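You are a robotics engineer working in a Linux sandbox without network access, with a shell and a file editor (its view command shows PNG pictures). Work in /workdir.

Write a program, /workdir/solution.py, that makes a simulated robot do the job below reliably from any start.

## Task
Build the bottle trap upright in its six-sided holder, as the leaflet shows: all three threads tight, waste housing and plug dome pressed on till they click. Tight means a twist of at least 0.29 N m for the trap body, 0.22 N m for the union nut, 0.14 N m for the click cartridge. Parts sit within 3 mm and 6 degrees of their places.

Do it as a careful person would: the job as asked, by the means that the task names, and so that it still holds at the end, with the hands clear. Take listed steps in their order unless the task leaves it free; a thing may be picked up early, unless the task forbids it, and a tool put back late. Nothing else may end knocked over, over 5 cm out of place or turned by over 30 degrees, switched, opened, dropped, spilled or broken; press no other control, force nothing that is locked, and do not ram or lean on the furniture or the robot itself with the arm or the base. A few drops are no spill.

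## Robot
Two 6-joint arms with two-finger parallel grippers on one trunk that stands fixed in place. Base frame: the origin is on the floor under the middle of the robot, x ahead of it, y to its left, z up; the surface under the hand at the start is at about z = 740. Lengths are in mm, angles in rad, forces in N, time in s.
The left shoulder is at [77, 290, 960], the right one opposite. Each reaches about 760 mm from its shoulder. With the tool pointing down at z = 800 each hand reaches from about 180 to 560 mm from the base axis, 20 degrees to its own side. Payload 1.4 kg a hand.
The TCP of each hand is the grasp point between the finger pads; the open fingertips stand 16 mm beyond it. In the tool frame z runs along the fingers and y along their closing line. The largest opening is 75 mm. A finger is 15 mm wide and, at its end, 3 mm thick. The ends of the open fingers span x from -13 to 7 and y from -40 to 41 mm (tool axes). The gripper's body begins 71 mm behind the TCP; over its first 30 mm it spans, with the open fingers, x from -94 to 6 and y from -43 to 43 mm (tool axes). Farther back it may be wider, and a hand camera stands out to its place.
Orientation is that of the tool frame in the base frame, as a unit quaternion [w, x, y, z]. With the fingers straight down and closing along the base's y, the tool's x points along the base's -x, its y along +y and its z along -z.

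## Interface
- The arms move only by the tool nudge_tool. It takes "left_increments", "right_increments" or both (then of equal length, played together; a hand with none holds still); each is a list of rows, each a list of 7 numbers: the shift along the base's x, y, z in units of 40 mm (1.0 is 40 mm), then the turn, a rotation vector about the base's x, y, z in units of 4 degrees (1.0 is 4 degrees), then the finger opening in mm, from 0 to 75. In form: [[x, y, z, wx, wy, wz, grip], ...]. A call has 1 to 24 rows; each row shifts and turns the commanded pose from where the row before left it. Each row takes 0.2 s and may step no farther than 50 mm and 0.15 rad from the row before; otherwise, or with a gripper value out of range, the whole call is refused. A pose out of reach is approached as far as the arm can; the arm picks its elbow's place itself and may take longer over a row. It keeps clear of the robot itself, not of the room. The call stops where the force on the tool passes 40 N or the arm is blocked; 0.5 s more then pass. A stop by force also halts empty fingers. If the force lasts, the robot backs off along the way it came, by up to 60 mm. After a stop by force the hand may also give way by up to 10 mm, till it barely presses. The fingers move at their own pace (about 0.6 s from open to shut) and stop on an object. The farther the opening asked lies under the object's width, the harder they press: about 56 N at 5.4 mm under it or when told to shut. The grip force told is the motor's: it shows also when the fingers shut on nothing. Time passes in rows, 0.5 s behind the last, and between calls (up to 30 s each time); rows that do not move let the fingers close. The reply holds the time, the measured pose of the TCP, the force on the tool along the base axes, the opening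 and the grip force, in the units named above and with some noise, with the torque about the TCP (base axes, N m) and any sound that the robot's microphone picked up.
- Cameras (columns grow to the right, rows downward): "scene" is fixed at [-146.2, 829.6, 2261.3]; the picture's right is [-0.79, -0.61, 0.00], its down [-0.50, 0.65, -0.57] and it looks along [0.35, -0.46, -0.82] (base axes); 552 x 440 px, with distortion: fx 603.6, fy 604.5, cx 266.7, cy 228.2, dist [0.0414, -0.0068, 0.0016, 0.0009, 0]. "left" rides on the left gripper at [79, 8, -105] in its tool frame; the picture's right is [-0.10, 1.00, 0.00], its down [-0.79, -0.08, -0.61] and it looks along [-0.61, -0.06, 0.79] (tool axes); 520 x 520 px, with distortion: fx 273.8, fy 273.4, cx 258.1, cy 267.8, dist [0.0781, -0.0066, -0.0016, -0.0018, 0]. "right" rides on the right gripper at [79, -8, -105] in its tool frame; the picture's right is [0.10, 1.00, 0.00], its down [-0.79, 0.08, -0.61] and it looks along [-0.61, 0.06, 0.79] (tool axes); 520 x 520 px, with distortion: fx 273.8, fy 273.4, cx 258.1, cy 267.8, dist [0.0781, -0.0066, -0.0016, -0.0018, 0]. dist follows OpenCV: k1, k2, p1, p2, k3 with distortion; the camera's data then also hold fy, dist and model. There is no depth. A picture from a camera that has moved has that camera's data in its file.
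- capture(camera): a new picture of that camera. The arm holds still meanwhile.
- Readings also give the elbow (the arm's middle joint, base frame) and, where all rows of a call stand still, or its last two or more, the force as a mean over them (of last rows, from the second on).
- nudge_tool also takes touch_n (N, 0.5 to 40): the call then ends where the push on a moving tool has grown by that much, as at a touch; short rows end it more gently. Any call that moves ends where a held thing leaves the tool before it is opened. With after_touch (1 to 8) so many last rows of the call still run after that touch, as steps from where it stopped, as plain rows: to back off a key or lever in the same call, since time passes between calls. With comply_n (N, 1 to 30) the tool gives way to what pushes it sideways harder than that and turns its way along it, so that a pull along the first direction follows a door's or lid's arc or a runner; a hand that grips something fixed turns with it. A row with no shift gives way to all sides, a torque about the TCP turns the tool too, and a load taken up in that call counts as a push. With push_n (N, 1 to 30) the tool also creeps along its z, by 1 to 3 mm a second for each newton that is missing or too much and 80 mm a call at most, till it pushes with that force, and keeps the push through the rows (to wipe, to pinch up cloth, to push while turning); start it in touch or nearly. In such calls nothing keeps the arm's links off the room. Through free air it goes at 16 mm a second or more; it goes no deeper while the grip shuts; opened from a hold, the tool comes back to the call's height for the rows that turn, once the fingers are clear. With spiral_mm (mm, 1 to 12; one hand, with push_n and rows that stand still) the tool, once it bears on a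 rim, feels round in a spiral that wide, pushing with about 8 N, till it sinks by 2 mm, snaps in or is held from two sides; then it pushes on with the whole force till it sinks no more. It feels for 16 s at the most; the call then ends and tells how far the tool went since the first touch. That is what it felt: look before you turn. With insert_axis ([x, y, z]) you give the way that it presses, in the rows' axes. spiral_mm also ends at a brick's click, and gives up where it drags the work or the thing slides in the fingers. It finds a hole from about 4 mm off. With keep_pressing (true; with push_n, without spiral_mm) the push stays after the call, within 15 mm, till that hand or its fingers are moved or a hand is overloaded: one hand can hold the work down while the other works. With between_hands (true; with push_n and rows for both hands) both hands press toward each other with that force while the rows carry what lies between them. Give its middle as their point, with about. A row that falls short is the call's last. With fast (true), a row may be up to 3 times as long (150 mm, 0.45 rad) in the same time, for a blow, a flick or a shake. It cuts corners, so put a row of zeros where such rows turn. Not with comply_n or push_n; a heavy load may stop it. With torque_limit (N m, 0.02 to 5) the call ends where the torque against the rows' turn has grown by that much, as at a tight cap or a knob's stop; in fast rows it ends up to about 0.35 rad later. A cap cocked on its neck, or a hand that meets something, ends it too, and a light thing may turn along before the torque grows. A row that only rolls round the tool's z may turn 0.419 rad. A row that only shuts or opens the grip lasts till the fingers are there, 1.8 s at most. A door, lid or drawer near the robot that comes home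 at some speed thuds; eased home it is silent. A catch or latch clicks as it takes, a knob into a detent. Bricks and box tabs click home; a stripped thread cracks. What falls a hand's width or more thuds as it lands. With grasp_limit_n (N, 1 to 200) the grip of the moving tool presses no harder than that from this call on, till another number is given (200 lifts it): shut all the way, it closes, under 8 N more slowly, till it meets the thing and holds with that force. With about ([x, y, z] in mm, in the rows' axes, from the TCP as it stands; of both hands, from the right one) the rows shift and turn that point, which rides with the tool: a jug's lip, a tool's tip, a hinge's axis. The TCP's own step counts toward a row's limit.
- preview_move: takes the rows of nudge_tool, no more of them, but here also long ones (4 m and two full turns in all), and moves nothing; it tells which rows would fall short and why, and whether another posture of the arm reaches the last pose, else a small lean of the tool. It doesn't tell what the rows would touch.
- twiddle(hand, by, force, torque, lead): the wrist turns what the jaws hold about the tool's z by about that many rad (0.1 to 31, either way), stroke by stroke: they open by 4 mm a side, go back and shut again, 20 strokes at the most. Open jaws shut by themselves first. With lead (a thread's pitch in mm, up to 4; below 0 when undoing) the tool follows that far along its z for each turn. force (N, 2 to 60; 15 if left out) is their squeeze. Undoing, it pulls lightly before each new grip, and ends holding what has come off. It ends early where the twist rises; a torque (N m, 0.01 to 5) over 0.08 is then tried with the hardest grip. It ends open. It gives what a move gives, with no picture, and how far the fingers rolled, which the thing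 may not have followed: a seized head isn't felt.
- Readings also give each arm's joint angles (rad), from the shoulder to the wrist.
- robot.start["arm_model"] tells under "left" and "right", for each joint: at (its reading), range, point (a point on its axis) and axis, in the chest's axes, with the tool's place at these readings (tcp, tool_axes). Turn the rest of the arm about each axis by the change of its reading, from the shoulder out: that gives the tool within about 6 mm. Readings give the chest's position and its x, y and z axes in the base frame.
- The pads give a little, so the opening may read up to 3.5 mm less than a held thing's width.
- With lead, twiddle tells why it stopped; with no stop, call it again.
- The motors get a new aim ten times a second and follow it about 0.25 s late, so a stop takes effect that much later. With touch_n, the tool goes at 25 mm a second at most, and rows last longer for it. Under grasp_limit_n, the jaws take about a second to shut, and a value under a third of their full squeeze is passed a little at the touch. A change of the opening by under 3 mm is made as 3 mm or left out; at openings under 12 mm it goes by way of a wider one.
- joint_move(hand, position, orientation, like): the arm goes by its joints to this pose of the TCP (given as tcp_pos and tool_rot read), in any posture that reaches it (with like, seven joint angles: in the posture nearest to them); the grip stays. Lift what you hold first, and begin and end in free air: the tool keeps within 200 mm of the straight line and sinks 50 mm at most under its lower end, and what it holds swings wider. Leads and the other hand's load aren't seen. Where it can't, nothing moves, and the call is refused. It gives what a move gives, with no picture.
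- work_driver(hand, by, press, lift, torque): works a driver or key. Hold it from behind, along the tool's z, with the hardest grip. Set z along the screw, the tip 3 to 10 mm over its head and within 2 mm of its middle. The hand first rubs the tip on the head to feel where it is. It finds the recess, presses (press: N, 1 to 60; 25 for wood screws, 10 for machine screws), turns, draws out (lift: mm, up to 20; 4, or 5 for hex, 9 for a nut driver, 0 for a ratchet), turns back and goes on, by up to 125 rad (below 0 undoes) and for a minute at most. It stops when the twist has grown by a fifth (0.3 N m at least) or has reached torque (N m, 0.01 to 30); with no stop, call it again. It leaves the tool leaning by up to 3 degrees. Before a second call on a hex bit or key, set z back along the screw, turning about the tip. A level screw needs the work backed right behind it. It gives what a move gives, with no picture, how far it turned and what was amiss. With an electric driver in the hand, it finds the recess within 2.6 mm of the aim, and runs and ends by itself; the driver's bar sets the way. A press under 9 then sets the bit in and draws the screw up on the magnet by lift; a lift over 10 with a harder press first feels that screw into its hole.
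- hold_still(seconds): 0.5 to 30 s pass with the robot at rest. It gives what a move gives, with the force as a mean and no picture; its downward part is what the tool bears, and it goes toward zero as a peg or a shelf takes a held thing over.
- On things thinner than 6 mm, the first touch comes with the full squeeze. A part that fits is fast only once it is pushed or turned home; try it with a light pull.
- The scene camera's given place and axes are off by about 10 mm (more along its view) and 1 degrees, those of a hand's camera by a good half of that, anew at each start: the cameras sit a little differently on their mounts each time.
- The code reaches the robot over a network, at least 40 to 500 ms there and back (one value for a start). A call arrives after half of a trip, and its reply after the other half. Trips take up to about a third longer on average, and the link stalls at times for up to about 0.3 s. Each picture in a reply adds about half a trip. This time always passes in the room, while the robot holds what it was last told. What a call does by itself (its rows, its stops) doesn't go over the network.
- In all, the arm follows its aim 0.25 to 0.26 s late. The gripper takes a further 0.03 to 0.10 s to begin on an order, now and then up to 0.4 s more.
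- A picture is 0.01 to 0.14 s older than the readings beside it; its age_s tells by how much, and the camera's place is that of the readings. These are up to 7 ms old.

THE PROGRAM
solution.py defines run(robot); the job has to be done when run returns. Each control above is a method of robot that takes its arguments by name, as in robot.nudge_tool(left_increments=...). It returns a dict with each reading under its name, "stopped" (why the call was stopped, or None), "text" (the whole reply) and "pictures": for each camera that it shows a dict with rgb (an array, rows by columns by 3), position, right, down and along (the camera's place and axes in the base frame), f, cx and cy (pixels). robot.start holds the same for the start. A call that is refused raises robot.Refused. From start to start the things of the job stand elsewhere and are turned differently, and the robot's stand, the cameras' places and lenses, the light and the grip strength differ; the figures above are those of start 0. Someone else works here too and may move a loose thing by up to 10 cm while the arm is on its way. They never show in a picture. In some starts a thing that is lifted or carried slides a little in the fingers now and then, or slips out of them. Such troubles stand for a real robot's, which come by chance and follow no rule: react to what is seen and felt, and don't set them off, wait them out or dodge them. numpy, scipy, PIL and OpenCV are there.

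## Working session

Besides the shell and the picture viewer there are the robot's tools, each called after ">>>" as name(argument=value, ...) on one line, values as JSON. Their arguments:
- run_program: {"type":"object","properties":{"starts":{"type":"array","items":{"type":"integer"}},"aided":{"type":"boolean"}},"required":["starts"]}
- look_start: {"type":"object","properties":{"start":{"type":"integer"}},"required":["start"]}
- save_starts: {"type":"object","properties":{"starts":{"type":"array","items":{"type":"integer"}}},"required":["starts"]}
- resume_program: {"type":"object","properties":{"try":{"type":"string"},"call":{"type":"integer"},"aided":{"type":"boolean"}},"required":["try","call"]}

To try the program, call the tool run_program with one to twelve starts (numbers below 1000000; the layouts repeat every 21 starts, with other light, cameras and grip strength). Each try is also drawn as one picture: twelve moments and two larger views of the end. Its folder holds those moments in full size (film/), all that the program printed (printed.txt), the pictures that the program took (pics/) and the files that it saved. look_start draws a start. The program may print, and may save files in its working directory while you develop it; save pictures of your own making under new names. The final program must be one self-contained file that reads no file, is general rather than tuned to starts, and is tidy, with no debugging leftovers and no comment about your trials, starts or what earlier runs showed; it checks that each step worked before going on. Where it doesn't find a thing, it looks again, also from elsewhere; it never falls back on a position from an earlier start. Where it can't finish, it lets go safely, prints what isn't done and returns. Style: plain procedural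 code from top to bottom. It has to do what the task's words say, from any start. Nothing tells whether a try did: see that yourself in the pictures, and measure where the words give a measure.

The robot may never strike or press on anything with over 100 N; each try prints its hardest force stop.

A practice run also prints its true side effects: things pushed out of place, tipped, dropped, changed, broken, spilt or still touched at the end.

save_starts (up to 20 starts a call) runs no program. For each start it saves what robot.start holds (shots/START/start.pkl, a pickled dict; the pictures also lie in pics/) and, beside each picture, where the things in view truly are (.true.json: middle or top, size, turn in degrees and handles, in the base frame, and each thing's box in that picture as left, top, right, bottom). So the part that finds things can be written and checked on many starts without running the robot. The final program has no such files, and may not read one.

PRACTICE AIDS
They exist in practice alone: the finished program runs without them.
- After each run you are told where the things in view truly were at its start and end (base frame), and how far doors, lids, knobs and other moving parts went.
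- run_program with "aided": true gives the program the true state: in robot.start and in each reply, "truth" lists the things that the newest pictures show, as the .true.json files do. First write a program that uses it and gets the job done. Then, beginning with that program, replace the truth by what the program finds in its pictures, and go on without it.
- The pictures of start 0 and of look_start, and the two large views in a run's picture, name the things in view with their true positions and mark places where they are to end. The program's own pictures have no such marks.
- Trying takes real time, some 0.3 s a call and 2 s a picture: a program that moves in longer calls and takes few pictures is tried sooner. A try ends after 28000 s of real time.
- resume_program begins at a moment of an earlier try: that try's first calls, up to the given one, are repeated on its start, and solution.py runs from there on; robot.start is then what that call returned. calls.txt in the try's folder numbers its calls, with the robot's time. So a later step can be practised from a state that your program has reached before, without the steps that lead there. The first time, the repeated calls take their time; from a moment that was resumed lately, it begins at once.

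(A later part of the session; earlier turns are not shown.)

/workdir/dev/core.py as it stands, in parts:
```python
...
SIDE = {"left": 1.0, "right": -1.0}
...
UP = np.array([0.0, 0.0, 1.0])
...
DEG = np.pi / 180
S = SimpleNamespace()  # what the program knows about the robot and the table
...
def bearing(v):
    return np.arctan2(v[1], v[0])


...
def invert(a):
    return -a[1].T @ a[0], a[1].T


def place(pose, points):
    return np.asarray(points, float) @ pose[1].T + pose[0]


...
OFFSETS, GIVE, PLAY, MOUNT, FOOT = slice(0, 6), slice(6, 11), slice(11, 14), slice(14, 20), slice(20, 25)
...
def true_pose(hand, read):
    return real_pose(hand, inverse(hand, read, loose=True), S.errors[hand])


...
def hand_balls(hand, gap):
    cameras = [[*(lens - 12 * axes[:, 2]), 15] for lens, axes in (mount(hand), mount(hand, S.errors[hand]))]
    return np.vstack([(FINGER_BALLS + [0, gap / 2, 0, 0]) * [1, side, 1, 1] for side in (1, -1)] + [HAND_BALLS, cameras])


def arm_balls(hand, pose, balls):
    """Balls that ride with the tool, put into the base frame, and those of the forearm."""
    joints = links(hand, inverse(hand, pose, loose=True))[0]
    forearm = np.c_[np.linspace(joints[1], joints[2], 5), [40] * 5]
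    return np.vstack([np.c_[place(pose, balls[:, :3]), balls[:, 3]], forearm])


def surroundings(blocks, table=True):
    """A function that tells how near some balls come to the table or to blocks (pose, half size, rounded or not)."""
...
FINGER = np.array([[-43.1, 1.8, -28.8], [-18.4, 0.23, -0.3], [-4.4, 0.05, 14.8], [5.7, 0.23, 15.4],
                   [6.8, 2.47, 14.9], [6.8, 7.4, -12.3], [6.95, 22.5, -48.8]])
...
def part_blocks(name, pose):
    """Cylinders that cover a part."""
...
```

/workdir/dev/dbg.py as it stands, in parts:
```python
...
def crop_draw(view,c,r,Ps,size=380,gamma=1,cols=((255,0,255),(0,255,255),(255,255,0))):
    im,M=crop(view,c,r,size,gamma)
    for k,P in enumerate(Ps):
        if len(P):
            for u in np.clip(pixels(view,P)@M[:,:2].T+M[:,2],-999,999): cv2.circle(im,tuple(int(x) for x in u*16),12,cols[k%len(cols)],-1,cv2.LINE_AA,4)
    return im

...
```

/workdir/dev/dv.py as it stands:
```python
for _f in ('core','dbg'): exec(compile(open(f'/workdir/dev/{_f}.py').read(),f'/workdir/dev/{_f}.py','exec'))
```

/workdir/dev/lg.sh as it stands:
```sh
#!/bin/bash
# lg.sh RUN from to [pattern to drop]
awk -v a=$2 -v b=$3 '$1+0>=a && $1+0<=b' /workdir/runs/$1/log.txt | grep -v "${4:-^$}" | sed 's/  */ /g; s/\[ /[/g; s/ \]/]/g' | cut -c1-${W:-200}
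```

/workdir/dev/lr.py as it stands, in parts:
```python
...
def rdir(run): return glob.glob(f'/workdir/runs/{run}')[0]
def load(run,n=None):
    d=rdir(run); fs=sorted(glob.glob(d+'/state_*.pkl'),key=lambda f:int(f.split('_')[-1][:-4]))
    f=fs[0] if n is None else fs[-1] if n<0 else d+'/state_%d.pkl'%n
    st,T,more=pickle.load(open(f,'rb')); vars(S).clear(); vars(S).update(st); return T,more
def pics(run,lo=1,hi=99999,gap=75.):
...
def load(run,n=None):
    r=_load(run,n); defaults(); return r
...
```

View /workdir/dev/a.png

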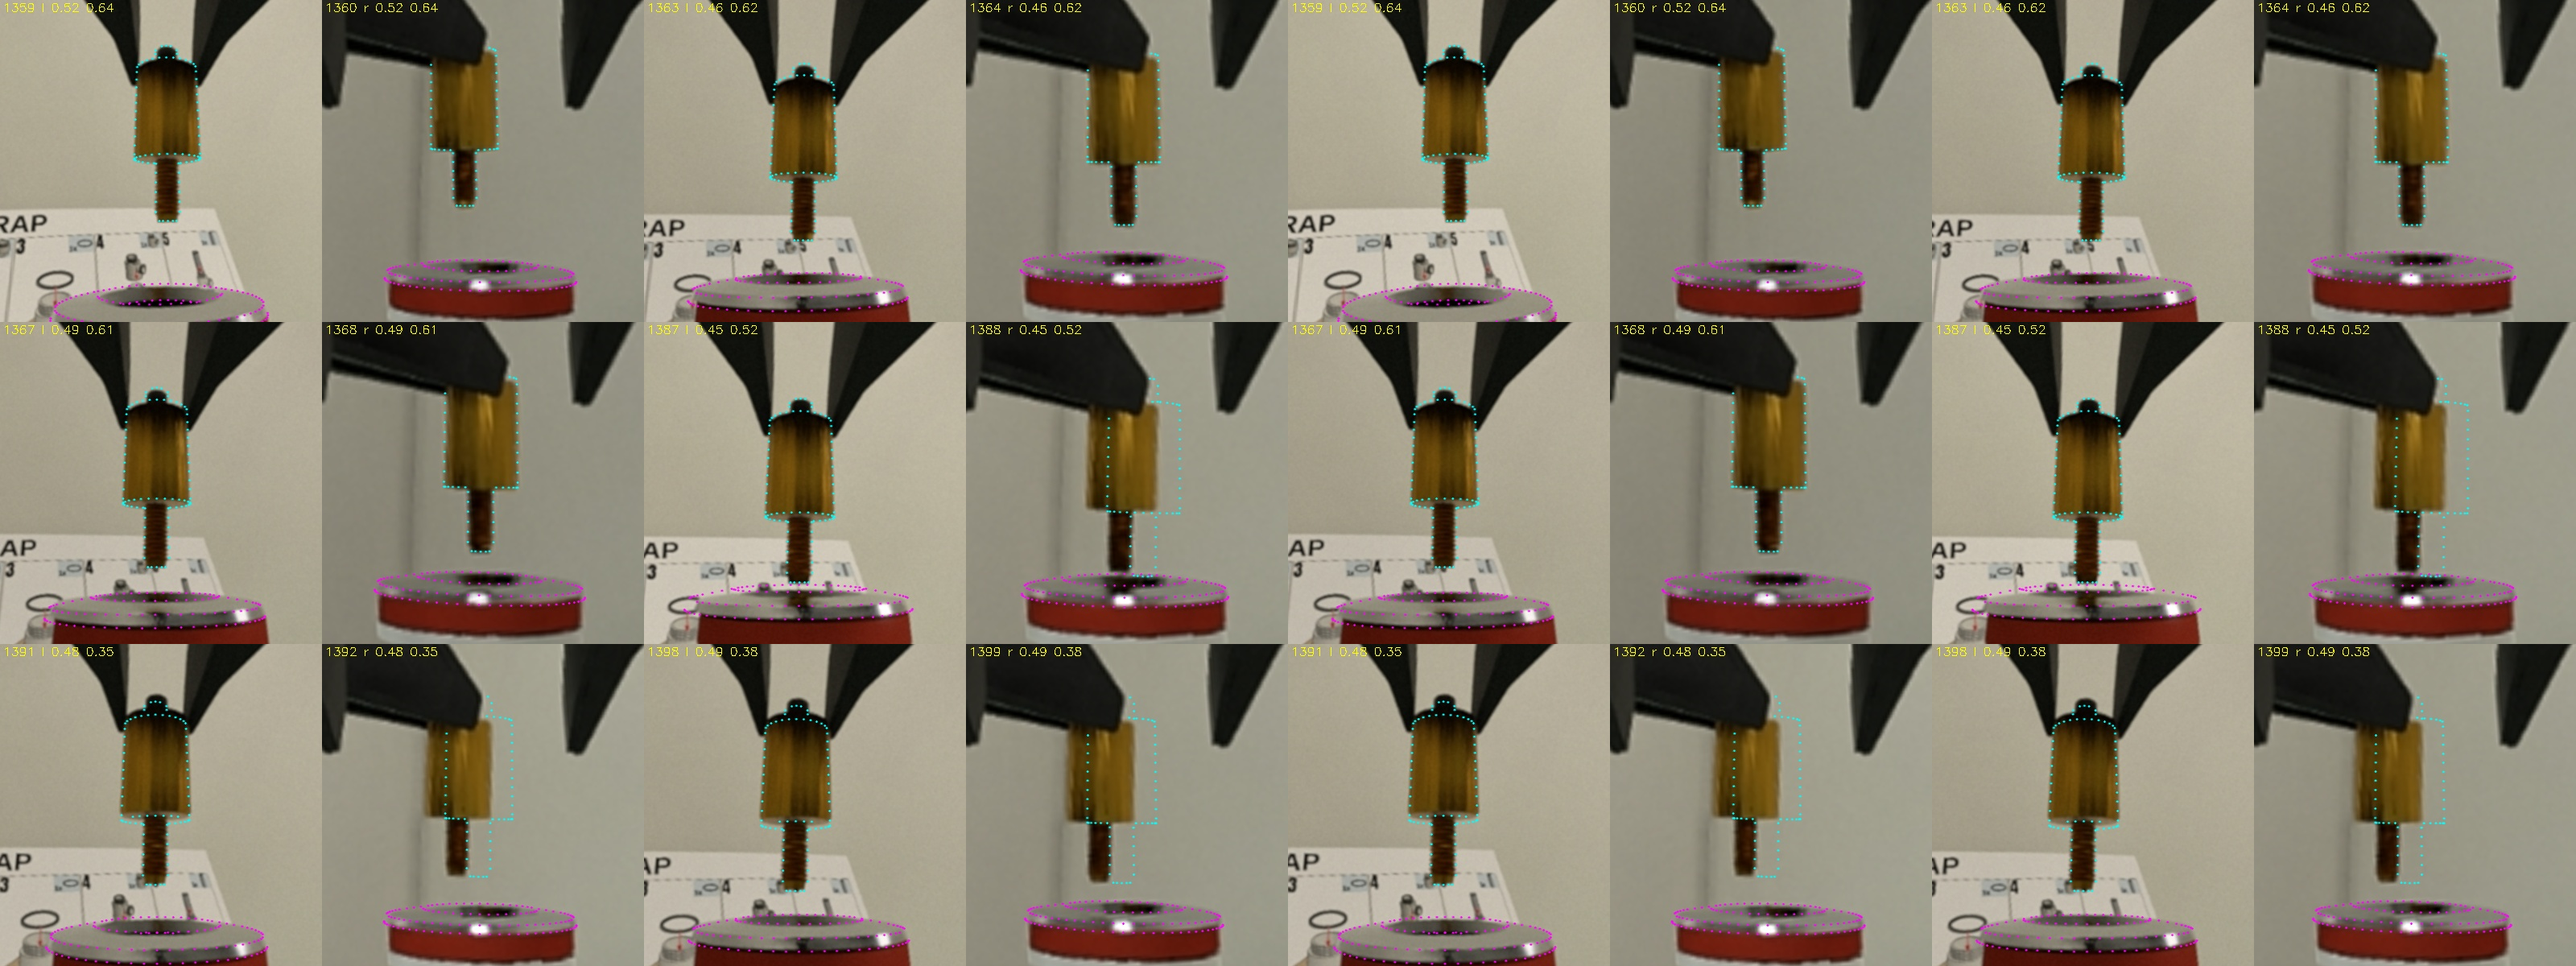

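```bash
cd /workdir/dev; export OMP_NUM_THREADS=1; cat > t25.py <<'E'
exec(open('lr.py').read())
np.set_printoptions(suppress=True,linewidth=200,precision=2)
load('052_start49',147)
for h in SIDE: print(h,S.errors[h][MOUNT][:3],S.errors[h][OFFSETS]/DEG,S.errors[h][FOOT][:3],sum(s.hand==h for s in S.sightings),h in S.mounts)
V=pics('052_start49',150,150,22.6)+pics('052_start49',151,156,75.)[:1]+pics('052_start49',40,50,75.)[-1:]
ims=[]
for v in V:
    im=v.rgb.copy(); im[v.hidden==1,0]=200; im[v.hidden==2,2]=255; ims.append(im); print(v.k,v.hand,(v.hidden>0).mean())
cv2.imwrite('a.png',np.hstack(ims)[...,::-1])
E
python3 t25.py
```

```text
left [ 3.51 -3.82 -5.42] [-0.32 -0.29  0.13 -4.92 -1.12 -0.57] [-18.15  -0.04   5.12] 24 True
right [-11.43   1.84  18.68] [-0.02 -0.12 -0.17 -1.93  0.49  1.04] [-7.97  0.73  4.51] 1 True
150 right 1.0
154 right 1.0
50 right 1.0
```

View /workdir/dev/a.png

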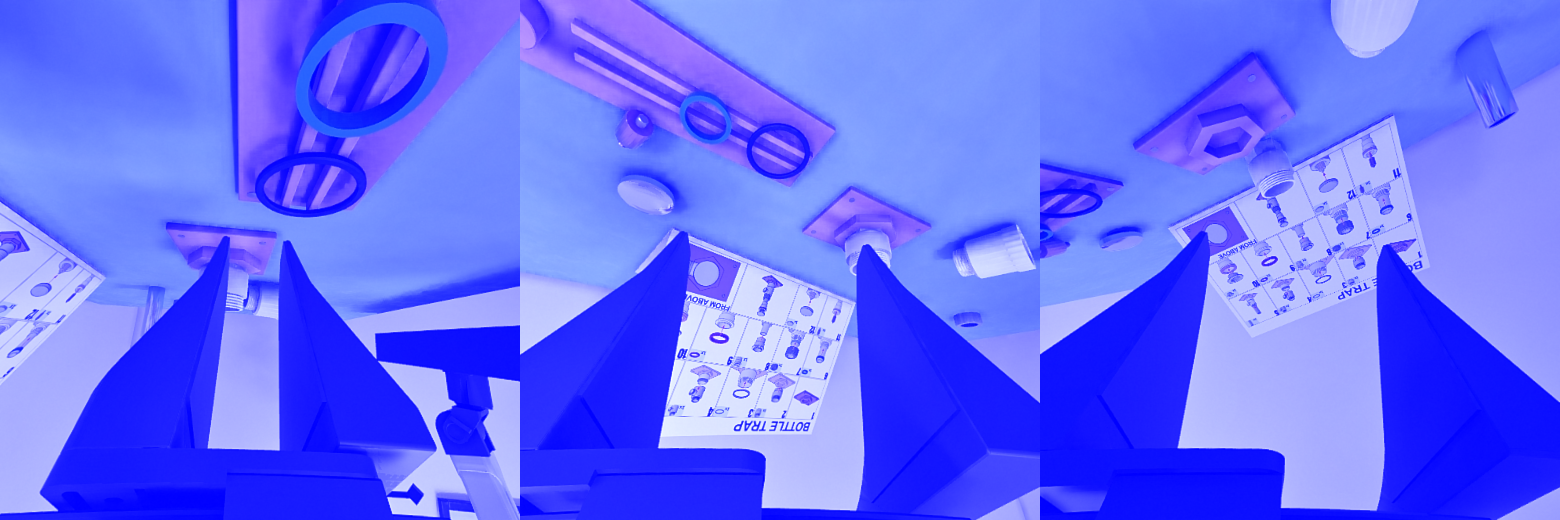

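```bash
cd /workdir/dev; export OMP_NUM_THREADS=1; W=170 ./lg.sh 052_start51 222 311 'reg \|see cup\|=====' | grep -v "SEAT"; echo; W=170 ./lg.sh 052_start53 95 310 'reg \|see holder' | sed 's/T\[cup//'
```

```text
 222 held seal 0.69/109 [0.2 0. 0.4] [2.7 1.6 -1.6] gap 4.3 T[seal [461.0, -52.0] yaw -93.0 tilt 4 z [803.0, 811.0]]
 222 taken True gap 4.3
 225 watch right [473. 13. 847.]
 227 see seal 0.66(0.61)/203 moved [-2.1 1.3 1.1] at [-2.8 1.5 89.2] lean [0.2 -1.] T[seal [517.0, 101.0] yaw -56.0 tilt 0 z [829.0, 834.0]]
 235 see seal 0.68(0.61)/203 moved [-0.6 -0.3 -0.6] at [0.1 0. 73.4] lean [0.8 0.8] T[seal [520.0, 100.0] yaw -57.0 tilt 1 z [813.0, 818.0]]
 238 see seal 0.72(0.68)/199 moved [-0.3 1.1 0.7] at [-0.1 1.5 71.5] lean [0.4 0.6] T[seal [521.0, 101.0] yaw -56.0 tilt 1 z [811.0, 816.0]]
 241 see seal 0.69(0.65)/199 moved [-0.1 -0.1 0.3] at [0.8 0.2 71.] lean [0. 0.] T[seal [522.0, 100.0] yaw -56.0 tilt 1 z [810.0, 816.0]]
 245 see seal 0.40(0.35)/144 moved [0.6 -0.4 4.9] at [0.6 -0.4 58.9] lean [12.2 -1.5] T[seal [521.0, 100.0] yaw -57.0 tilt 13 z [789.0, 811.0]]
 245 PRESS RING seal [0.21 -0.03 0.]
 263 lowered 17.6 of 17.0 at [520.4 100.9 810.8] lag [-1.2 0.3 -2.3] F [-0.9, 0.1, 3.2] T [0.0, -0.04, 0.02] gap 53.5
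 267 see seal 0.51(0.47)/152 moved [1.2 -1.2 4.5] at [1.2 -1.2 58.5] lean [13.2 -1.5] T[seal [521.0, 100.0] yaw -57.0 tilt 13 z [789.0, 811.0]]
 267 PRESS RING seal [0.23 -0.03 0.]
 285 lowered 17.0 of 17.0 at [520.7 100.7 811.4] lag [-1.8 -1.1 -2.7] F [1.7, -0.4, 3.0] T [0.02, 0.0, -0.03] gap 53.5
 289 see seal 0.48(0.47)/150 moved [1.3 -1. 4.7] at [1.3 -1. 58.7] lean [13.1 -1.6] T[seal [522.0, 100.0] yaw -57.0 tilt 13 z [789.0, 811.0]]
 289 PRESS RING seal [0.23 -0.03 0.]
 307 lowered 17.6 of 17.0 at [521.8 101.8 810.5] lag [-1.8 0.2 -2.6] F [-3.0, 0.5, 2.9] T [0.03, -0.08, 0.02] gap 53.5
 311 see seal 0.49(0.47)/150 moved [1.2 -1.2 4.6] at [1.2 -1.2 58.6] lean [13.2 -1.5] T[seal [522.0, 100.0] yaw -57.0 tilt 13 z [789.0, 811.0]]
 311 direct body 25 0.16
 311 move body 0.85 [308. 354. 770.]
 311 take body left 1 [-75. 114. 0.] q2 1.88

 97 resting cup 4 0.74/190 [-0. -0.7 -0.3] [0.1 0.2 -0.6]  [369.0, 216.0] yaw 171.0 tilt 0 z [740.0, 798.0]]
 107 held cup 0.73/205 [0.7 -0. -0.3] [-0. 0. -0.] gap 55.2  [353.0, 226.0] yaw 171.0 tilt 0 z [789.0, 847.0]]
 107 taken True gap 55.2
 107 ===== put_in cup left t206 cpu81
 110 watch right [524. -67. 852.]
 112 see cup 0.59(0.54)/326 moved [-1.8 -0.9 -4.6] at [-3.6 1.9 34.2] lean [-0.6 0.5]  [516.0, 102.0] yaw -144.0 tilt 1 z [774.0, 834.0]]
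 116 see cup 0.63(0.58)/339 moved [0.1 -0.1 -0.4] at [0.6 -0.1 27.5] lean [0.4 -0.]  [520.0, 100.0] yaw -144.0 tilt 1 z [768.0, 827.0]]
 127 lowered 5.5 of 13.0 at [516.6 99.7 800.8] lag [1.6 -2.1 -2.2] F [-4.6, 2.4, 6.1] T [-0.15, 0.01, -0.01] gap 54.8
 130 see cup 0.59(0.51)/336 moved [-2.8 -0.4 -4.2] at [0.1 -0.3 23.9] lean [0.8 -0.1]  [520.0, 99.0] yaw -146.0 tilt 0 z [765.0, 823.0]]
 133 see cup 0.64(0.60)/339 moved [0.7 0.6 -0.1] at [1.4 0.8 27.7] lean [0.5 0.2]  [521.0, 101.0] yaw -144.0 tilt 0 z [768.0, 827.0]]
 141 see cup 0.67(0.61)/350 moved [0.1 -0.8 -0.4] at [-0.1 -0.6 25.2] lean [0.7 0.]  [520.0, 99.0] yaw -147.0 tilt 0 z [766.0, 825.0]]
 150 lowered 3.5 of 13.0 at [516.3 100.5 802.9] lag [1.7 -1.1 -2.1] F [-0.7, -1.0, 5.9] T [0.19, 0.74, 0.07] gap 54.8
 153 see cup 0.63(0.61)/337 moved [-1.8 -1. -4.7] at [-0.1 0. 24.2] lean [0.6 0.4]  [520.0, 100.0] yaw -150.0 tilt 0 z [765.0, 823.0]]
 158 see cup 0.64(0.60)/339 moved [0.4 0.7 0.5] at [1. 1.3 29.2] lean [0.3 -0.1]  [521.0, 101.0] yaw -145.0 tilt 1 z [770.0, 829.0]]
 163 see cup 0.67(0.65)/347 moved [-0.1 -0.7 0.3] at [-0.2 -1. 25.2] lean [0.6 -0.]  [519.0, 99.0] yaw -146.0 tilt 0 z [766.0, 825.0]]
 169 see cup 0.72(0.70)/345 moved [0. 0.1 0.1] at [-0.2 0.5 25.5] lean [0.8 -0.1]  [519.0, 100.0] yaw -150.0 tilt 0 z [766.0, 825.0]]
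 178 lowered 1.2 of 13.0 at [516.6 99.1 804.6] lag [-0.2 -1.9 -1.1] F [4.6, -2.2, 6.1] T [0.28, 1.25, 0.06] gap 54.8
 181 see cup 0.63(0.62)/335 moved [-1.2 -1.1 -4.7] at [-1.3 -0.2 24.2] lean [0.7 0.1]  [518.0, 100.0] yaw -150.0 tilt 0 z [765.0, 823.0]]
 188 see cup 0.67(0.60)/349 moved [-0.2 0.2 0.5] at [0.1 -0. 28.6] lean [0.7 -0.3]  [520.0, 100.0] yaw -145.0 tilt 0 z [770.0, 828.0]]
 192 see cup 0.67(0.64)/348 moved [-0.5 -0.5 -0.2] at [-1. -0.4 24.5] lean [0.5 -0.2]  [519.0, 99.0] yaw -149.0 tilt 0 z [765.0, 824.0]]
 195 see cup 0.69(0.69)/345 moved [0.3 0.3 0.1] at [0.2 0.2 25.6] lean [0.5 0.]  [520.0, 100.0] yaw -150.0 tilt 0 z [767.0, 825.0]]
 202 lowered 3.6 of 13.0 at [517. 100.4 802.7] lag [0.5 -2. -2.9] F [2.8, -0.7, 7.7] T [0.28, 1.23, 0.01] gap 54.8
 205 see cup 0.63(0.62)/337 moved [-1.9 -1. -4.6] at [0.9 0.9 23.2] lean [0.5 0.3]  [521.0, 101.0] yaw -150.0 tilt 0 z [764.0, 822.0]]
 212 see cup 0.61(0.54)/337 moved [0. 0.5 0.2] at [-0.4 0. 28.3] lean [0.4 -0.3]  [519.0, 100.0] yaw -145.0 tilt 1 z [769.0, 828.0]]
 217 lowered 6.1 of 13.0 at [516. 100.4 800.2] lag [0.8 -1.2 -2.9] F [-6.5, 2.3, 7.7] T [-0.12, -0.05, -0.04] gap 54.8
 220 see cup 0.64(0.63)/335 moved [-2.2 -0.8 -3.9] at [-0.9 0.3 23.7] lean [0.8 -0.]  [519.0, 100.0] yaw -146.0 tilt 0 z [764.0, 823.0]]
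 223 see cup 0.62(0.61)/351 moved [-0.7 -0. -0.8] at [-0.2 -0.1 27.9] lean [0.1 0.]  [519.0, 100.0] yaw -145.0 tilt 0 z [769.0, 827.0]]
 234 lowered 6.1 of 13.0 at [517.4 99.1 800.8] lag [0.9 -1.5 -3.2] F [-1.3, 1.2, 8.9] T [0.17, 0.94, 0.05] gap 54.8
 237 see cup 0.65(0.61)/333 moved [-2.3 -0.1 -4.4] at [1.8 0.2 23.9] lean [0.8 -0.2]  [522.0, 100.0] yaw -150.0 tilt 0 z [765.0, 823.0]]
 240 see cup 0.62(0.54)/340 moved [-0.2 -0.5 0.3] at [-0. -0.9 28.5] lean [0.1 0.1]  [520.0, 99.0] yaw -144.0 tilt 1 z [769.0, 828.0]]
 245 see cup 0.67(0.67)/348 moved [-0.1 -0.8 -0.1] at [-0.6 -0.4 25.2] lean [0.5 -0.2]  [519.0, 100.0] yaw -147.0 tilt 0 z [766.0, 824.0]]
 251 lowered 4.7 of 13.0 at [515.2 101.9 801.6] lag [2. -1.2 -4.6] F [0.5, -1.5, 10.6] T [0.24, 1.33, 0.07] gap 54.8
 252 TROUBLE the cup doesn't go on the holder
 262 lowered 7.0 of 14.0 at [369.7 215.9 785.3] lag [-6.3 4.2 -6.1] F [-1.7, -0.4, 9.6] T [0.04, 0.0, 0.02] gap 54.8
 266 resting cup 20 0.79/221 [3.8 -3. 0.2] [-0. 0.1 5.6]  [373.0, 213.0] yaw 177.0 tilt 0 z [740.0, 798.0]]
 266 ===== build_in cup t369 cpu97
 266 direct cup 90 0.88
 266 take cup left 0 [270. 30. 0.] q2 2.32
 268 resting cup 14 0.80/220 [0.6 0.7 -0.4] [-0. -0.1 0.3]  [373.0, 213.0] yaw 177.0 tilt 0 z [740.0, 798.0]]
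 277 resting cup 4 0.71/220 [-0.2 -0.6 0.] [0. -0.1 0.2]  [373.0, 213.0] yaw 177.0 tilt 0 z [740.0, 798.0]]
 281 held cup 0.59/219 [2.4 -0. 0.7] [-0.1 -0. 0.] gap 54.8  [364.0, 229.0] yaw -178.0 tilt 1 z [788.0, 847.0]]
 281 taken True gap 54.8
 281 ===== put_in cup left t388 cpu100
 285 watch right [440. -48. 851.]
 287 see cup 0.61(0.50)/320 moved [-0.5 -0.1 -0.1] at [-1.5 -1.2 39.9] lean [0. 0.3]  [517.0, 99.0] yaw -145.0 tilt 1 z [781.0, 840.0]]
 293 see cup 0.73(0.73)/340 moved [-0.6 -0.3 -0.5] at [-0.3 -0.2 26.2] lean [0.8 -0.2]  [519.0, 100.0] yaw -145.0 tilt 0 z [767.0, 826.0]]
 305 lowered 15.3 of 13.0 at [517.1 102.1 788.5] lag [-0. 1.6 -2.6] F [0.4, -1.1, 4.3] T [0.04, 0.17, -0.01] gap 54.8
 308 ===== check_seat cup left t422 cpu101
 310 see cup 0.80(0.80)/341 moved [0.9 -0.3 -1.4] at [0.9 -0.3 35.6] lean [0.9 0.4]  [520.0, 100.0] yaw -151.0 tilt 0 z [748.0, 806.0]]
 310 SEAT cup 0.80 [0.9 -0.3 -1.4] [0.9 0.4]
 310 ===== build_in seal t422 cpu102
 310 direct seal 396 0.76
 310 take seal left 1 [285. 22. 0.] q2 1.13
```

```bash
cd /workdir/dev; export OMP_NUM_THREADS=1; cat > t25.py <<'E'
exec(open('lr.py').read())
np.set_printoptions(suppress=True,linewidth=200,precision=1)
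run='052_start51';h='left'
R=pickle.load(open(rdir(run)+'/rec.pkl','rb')); load(run,243); print(S.errors[h][OFFSETS]/DEG,S.fixed['holder'][0])
for r in R:
    if r[0]=='n' and 250<=r[1]<=264:
        t=true_pose(h,r[2][h]); c=true_pose(h,r[3][h]); print(r[1],'tip',place(t,FINGER[3]*[1,0,1]),'cmd',place(c,FINGER[3]*[1,0,1]),'head %.0f tilt %.0f'%(bearing(-t[1][:,0])/DEG,np.arccos(-t[1][2,2])/DEG),r[4][h][0])
    if r[0]=='r' and 243<=r[1]<=267: print(r[1:5])
V=pics(run,244,267,53.5)
cv2.imwrite('a.png',np.hstack([crop_draw(v,S.fixed['holder'][0]+60*UP,70,[],size=400) for v in V[1:6]])[...,::-1]); print([(v.k,v.hand) for v in V])
E
python3 t25.py
```

```text
[-0.1  0.8 -0.4 -1.6  0.  -1. ] [519.2  98.8 740. ]
(245, 'left', array([-0.5, -0.4,  0.5]), np.float64(0.6155498482757652))
(245, 'right', array([-1.7,  1.5, -0.5]), np.float64(0.5250713695025983))
(247, 'left', array([-1.5, -1.4,  0.8]), np.float64(0.6805371532691876))
(249, 'left', array([-1.3, -0.7,  0.7]), np.float64(0.6317727321080291))
250 tip [521.  100.2 811.4] cmd [519.6  98.3 812.5] head -87 tilt 30 [4.8, -1.5, 0.6]
251 tip [520.6  99.1 811.4] cmd [519.3  97.9 813. ] head -87 tilt 30 [-1.4, 1.1, 0.0]
252 tip [519.4  99.4 811.8] cmd [519.2  98.2 813.5] head -87 tilt 30 [0.8, -0.4, -1.3]
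253 tip [521.3  99.4 813.2] cmd [519.9  98.3 813.7] head -87 tilt 30 [-8.2, 2.2, 0.6]
254 tip [521.3  98.9 813.9] cmd [519.4  98.4 813.1] head -87 tilt 30 [0.4, 0.3, 0.1]
255 tip [520.1  99.7 812.1] cmd [518.9  98.8 812.2] head -87 tilt 30 [7.2, -1.8, -0.8]
256 tip [520.   99.9 810.1] cmd [519.1  98.7 809.8] head -87 tilt 30 [-6.8, 2.9, 1.0]
257 tip [520.   99.4 807.3] cmd [519.4  98.6 807.3] head -87 tilt 30 [-1.8, 1.0, 1.6]
258 tip [519.9  99.2 806. ] cmd [519.4  98.6 804.8] head -87 tilt 30 [-1.0, 1.2, 0.4]
259 tip [519.5  99.2 803.6] cmd [519.4  98.6 802.3] head -87 tilt 30 [-3.8, 1.5, 0.5]
260 tip [519.5  98.6 801.2] cmd [519.4  98.6 799.8] head -87 tilt 30 [0.8, 0.6, 1.2]
261 tip [519.3  98.4 798.4] cmd [519.4  98.6 797.3] head -87 tilt 30 [0.2, 0.6, 1.5]
262 tip [519.6  98.4 795.6] cmd [519.4  98.6 794.8] head -87 tilt 30 [1.3, -0.2, 0.4]
263 tip [520.6  98.2 794.6] cmd [519.4  98.6 792.3] head -87 tilt 30 [-0.9, 0.1, 3.2]
264 tip [519.6 100.1 807.3] cmd [519.3 100.  809.9] head -87 tilt 30 [0.5, -0.9, -1.5]
(267, 'left', array([-2. , -1.2,  0.1]), np.float64(0.6326139616360773))
(267, 'right', array([-2. ,  0.8, -0.7]), np.float64(0.4499885627509774))
[(244, 'left'), (245, 'right'), (247, 'left'), (249, 'left'), (266, 'left'), (267, 'right')]
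```

View /workdir/dev/a.png

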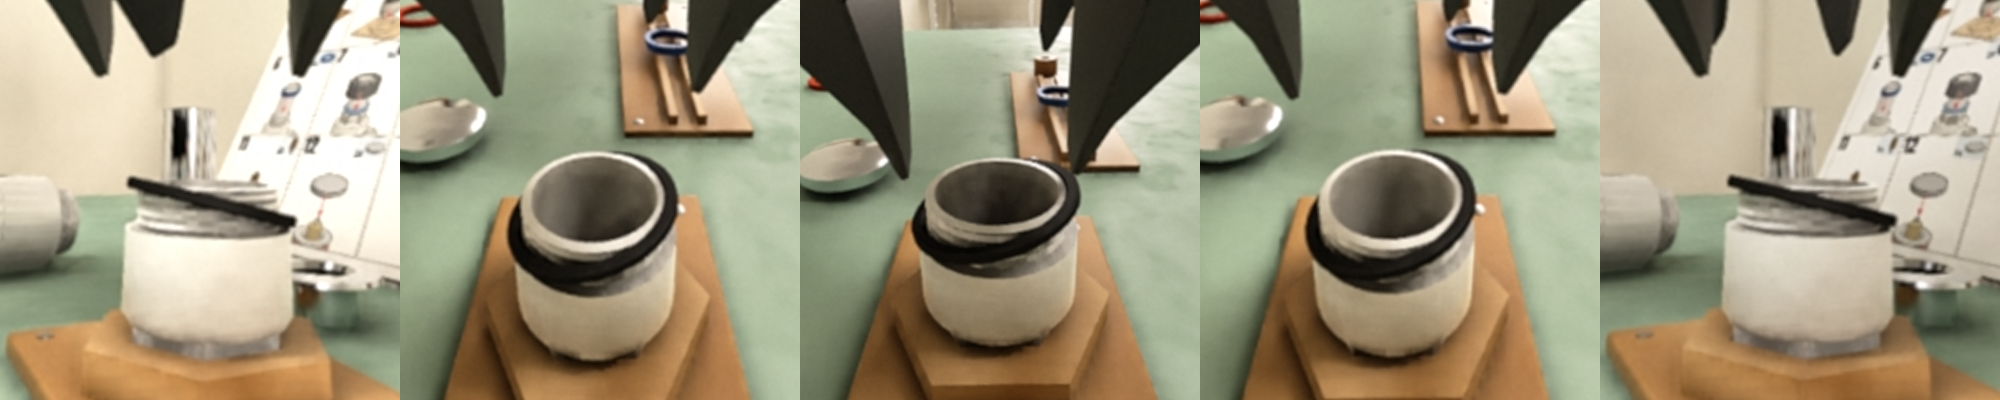

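```bash
cd /workdir/dev; export OMP_NUM_THREADS=1; W=420 ./lg.sh 052_start53 80 88 | grep -v holder; cat > t25.py <<'E'
exec(open('lr.py').read())
np.set_printoptions(suppress=True,linewidth=200,precision=1)
run='052_start53';h='left'
R=pickle.load(open(rdir(run)+'/rec.pkl','rb')); load(run,107); print(S.errors[h][MOUNT][:3],S.places['tube'][0])
near=surroundings(part_blocks('tube',(np.array([387,143,740.]),np.eye(3))),False); B=hand_balls(h,55)
for r in R:
    if r[0]=='n' and r[1] in (116,127,150,178,202,217,234,251,305):
        t=true_pose(h,r[2][h]); b=arm_balls(h,t,B); d=[near(b[k:k+1]) for k in range(len(b))]; k=np.argmin(d)
        print(r[1],t[0],'head %.0f tilt %.0f'%(bearing(-t[1][:,0])/DEG,np.arccos(-t[1][2,2])/DEG),'%.1f'%d[k],k,len(B),b[k],'tube top in tool',place(invert(t),[387,143,840]),r[4][h])
E
python3 t25.py; ls ../runs/052_start53/film
```

```text
 85 found 40 missing [] cup 0.80[369. 215. 771.] seal 0.92[461. -67. 756.] body 0.75[486. 369. 767.] tube 0.66[386. 143. 791.] washer 0.75[467. -146. 758.] nut 0.71[610. 218. 752.] housing 0.61[654. 375. 759.] gasket 0.75[622. 112. 740.] strainer 0.68[614. -210. 749.] cartridge 0.53[341. -74. 752.] dome 0.57[476. -350. 753.]
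 85 ===== build_in cup t150 cpu77
 85 direct cup 101 0.88
 85 take cup left 0 [300. 37. 0.] q2 2.57
 88 resting cup 14 0.80/213 [-0.5 1.1 0.3] [-0.1 0.3 0.8] T[cup [369.0, 216.0] yaw 171.0 tilt 0 z [740.0, 798.0]]
[ 3.5  5.4 -4. ] [385.8 142.8 741. ]
127 [516.6  99.7 800.8] head -3 tilt 35 -2.9 57 58 [375.3 119.1 845.   15. ] tube top in tool [  84.3   38.2 -107.8] ([-4.6, 2.4, 6.1], [-0.15, 0.01, -0.01])
150 [516.3 100.5 802.9] head -6 tilt 35 -6.8 57 58 [376.6 129.2 847.3  15. ] tube top in tool [  87.    28.7 -107.2] ([-0.7, -1.0, 5.9], [0.19, 0.74, 0.07])
178 [516.6  99.1 804.6] head -6 tilt 36 -6.8 57 58 [376.2 127.4 846.8  15. ] tube top in tool [  86.7   30.5 -107.4] ([4.6, -2.2, 6.1], [0.28, 1.25, 0.06])
202 [517.  100.4 802.7] head -6 tilt 36 -7.8 56 58 [382.  124.  845.4  15. ] tube top in tool [  87.4   27.9 -108.2] ([2.8, -0.7, 7.7], [0.28, 1.23, 0.01])
217 [516.  100.4 800.2] head -2 tilt 36 -3.1 57 58 [374.6 119.2 844.1  15. ] tube top in tool [  83.    38.2 -108.1] ([-6.5, 2.3, 7.7], [-0.12, -0.05, -0.04])
234 [517.4  99.1 800.8] head -6 tilt 35 -7.3 57 58 [378.2 127.7 846.7  15. ] tube top in tool [  88.1   30.1 -108.7] ([-1.3, 1.2, 8.9], [0.17, 0.94, 0.05])
251 [515.2 101.9 801.6] head -6 tilt 35 -8.3 56 58 [380.4 125.3 845.2  15. ] tube top in tool [  85.7   26.8 -107.4] ([0.5, -1.5, 10.6], [0.24, 1.33, 0.07])
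305 [517.1 102.1 788.5] head -35 tilt 30 18.9 56 58 [413.7 184.7 844.4  15. ] tube top in tool [  87.3  -41.  -109.3] ([0.4, -1.1, 4.3], [0.04, 0.17, -0.01])
00_0s.png
01_49s.png
02_94s.png
03_184s.png
04_283s.png
05_392s.png
06_599s.png
07_782s.png
08_968s.png
09_1193s.png
10_1394s.png
11_1659s.png
```

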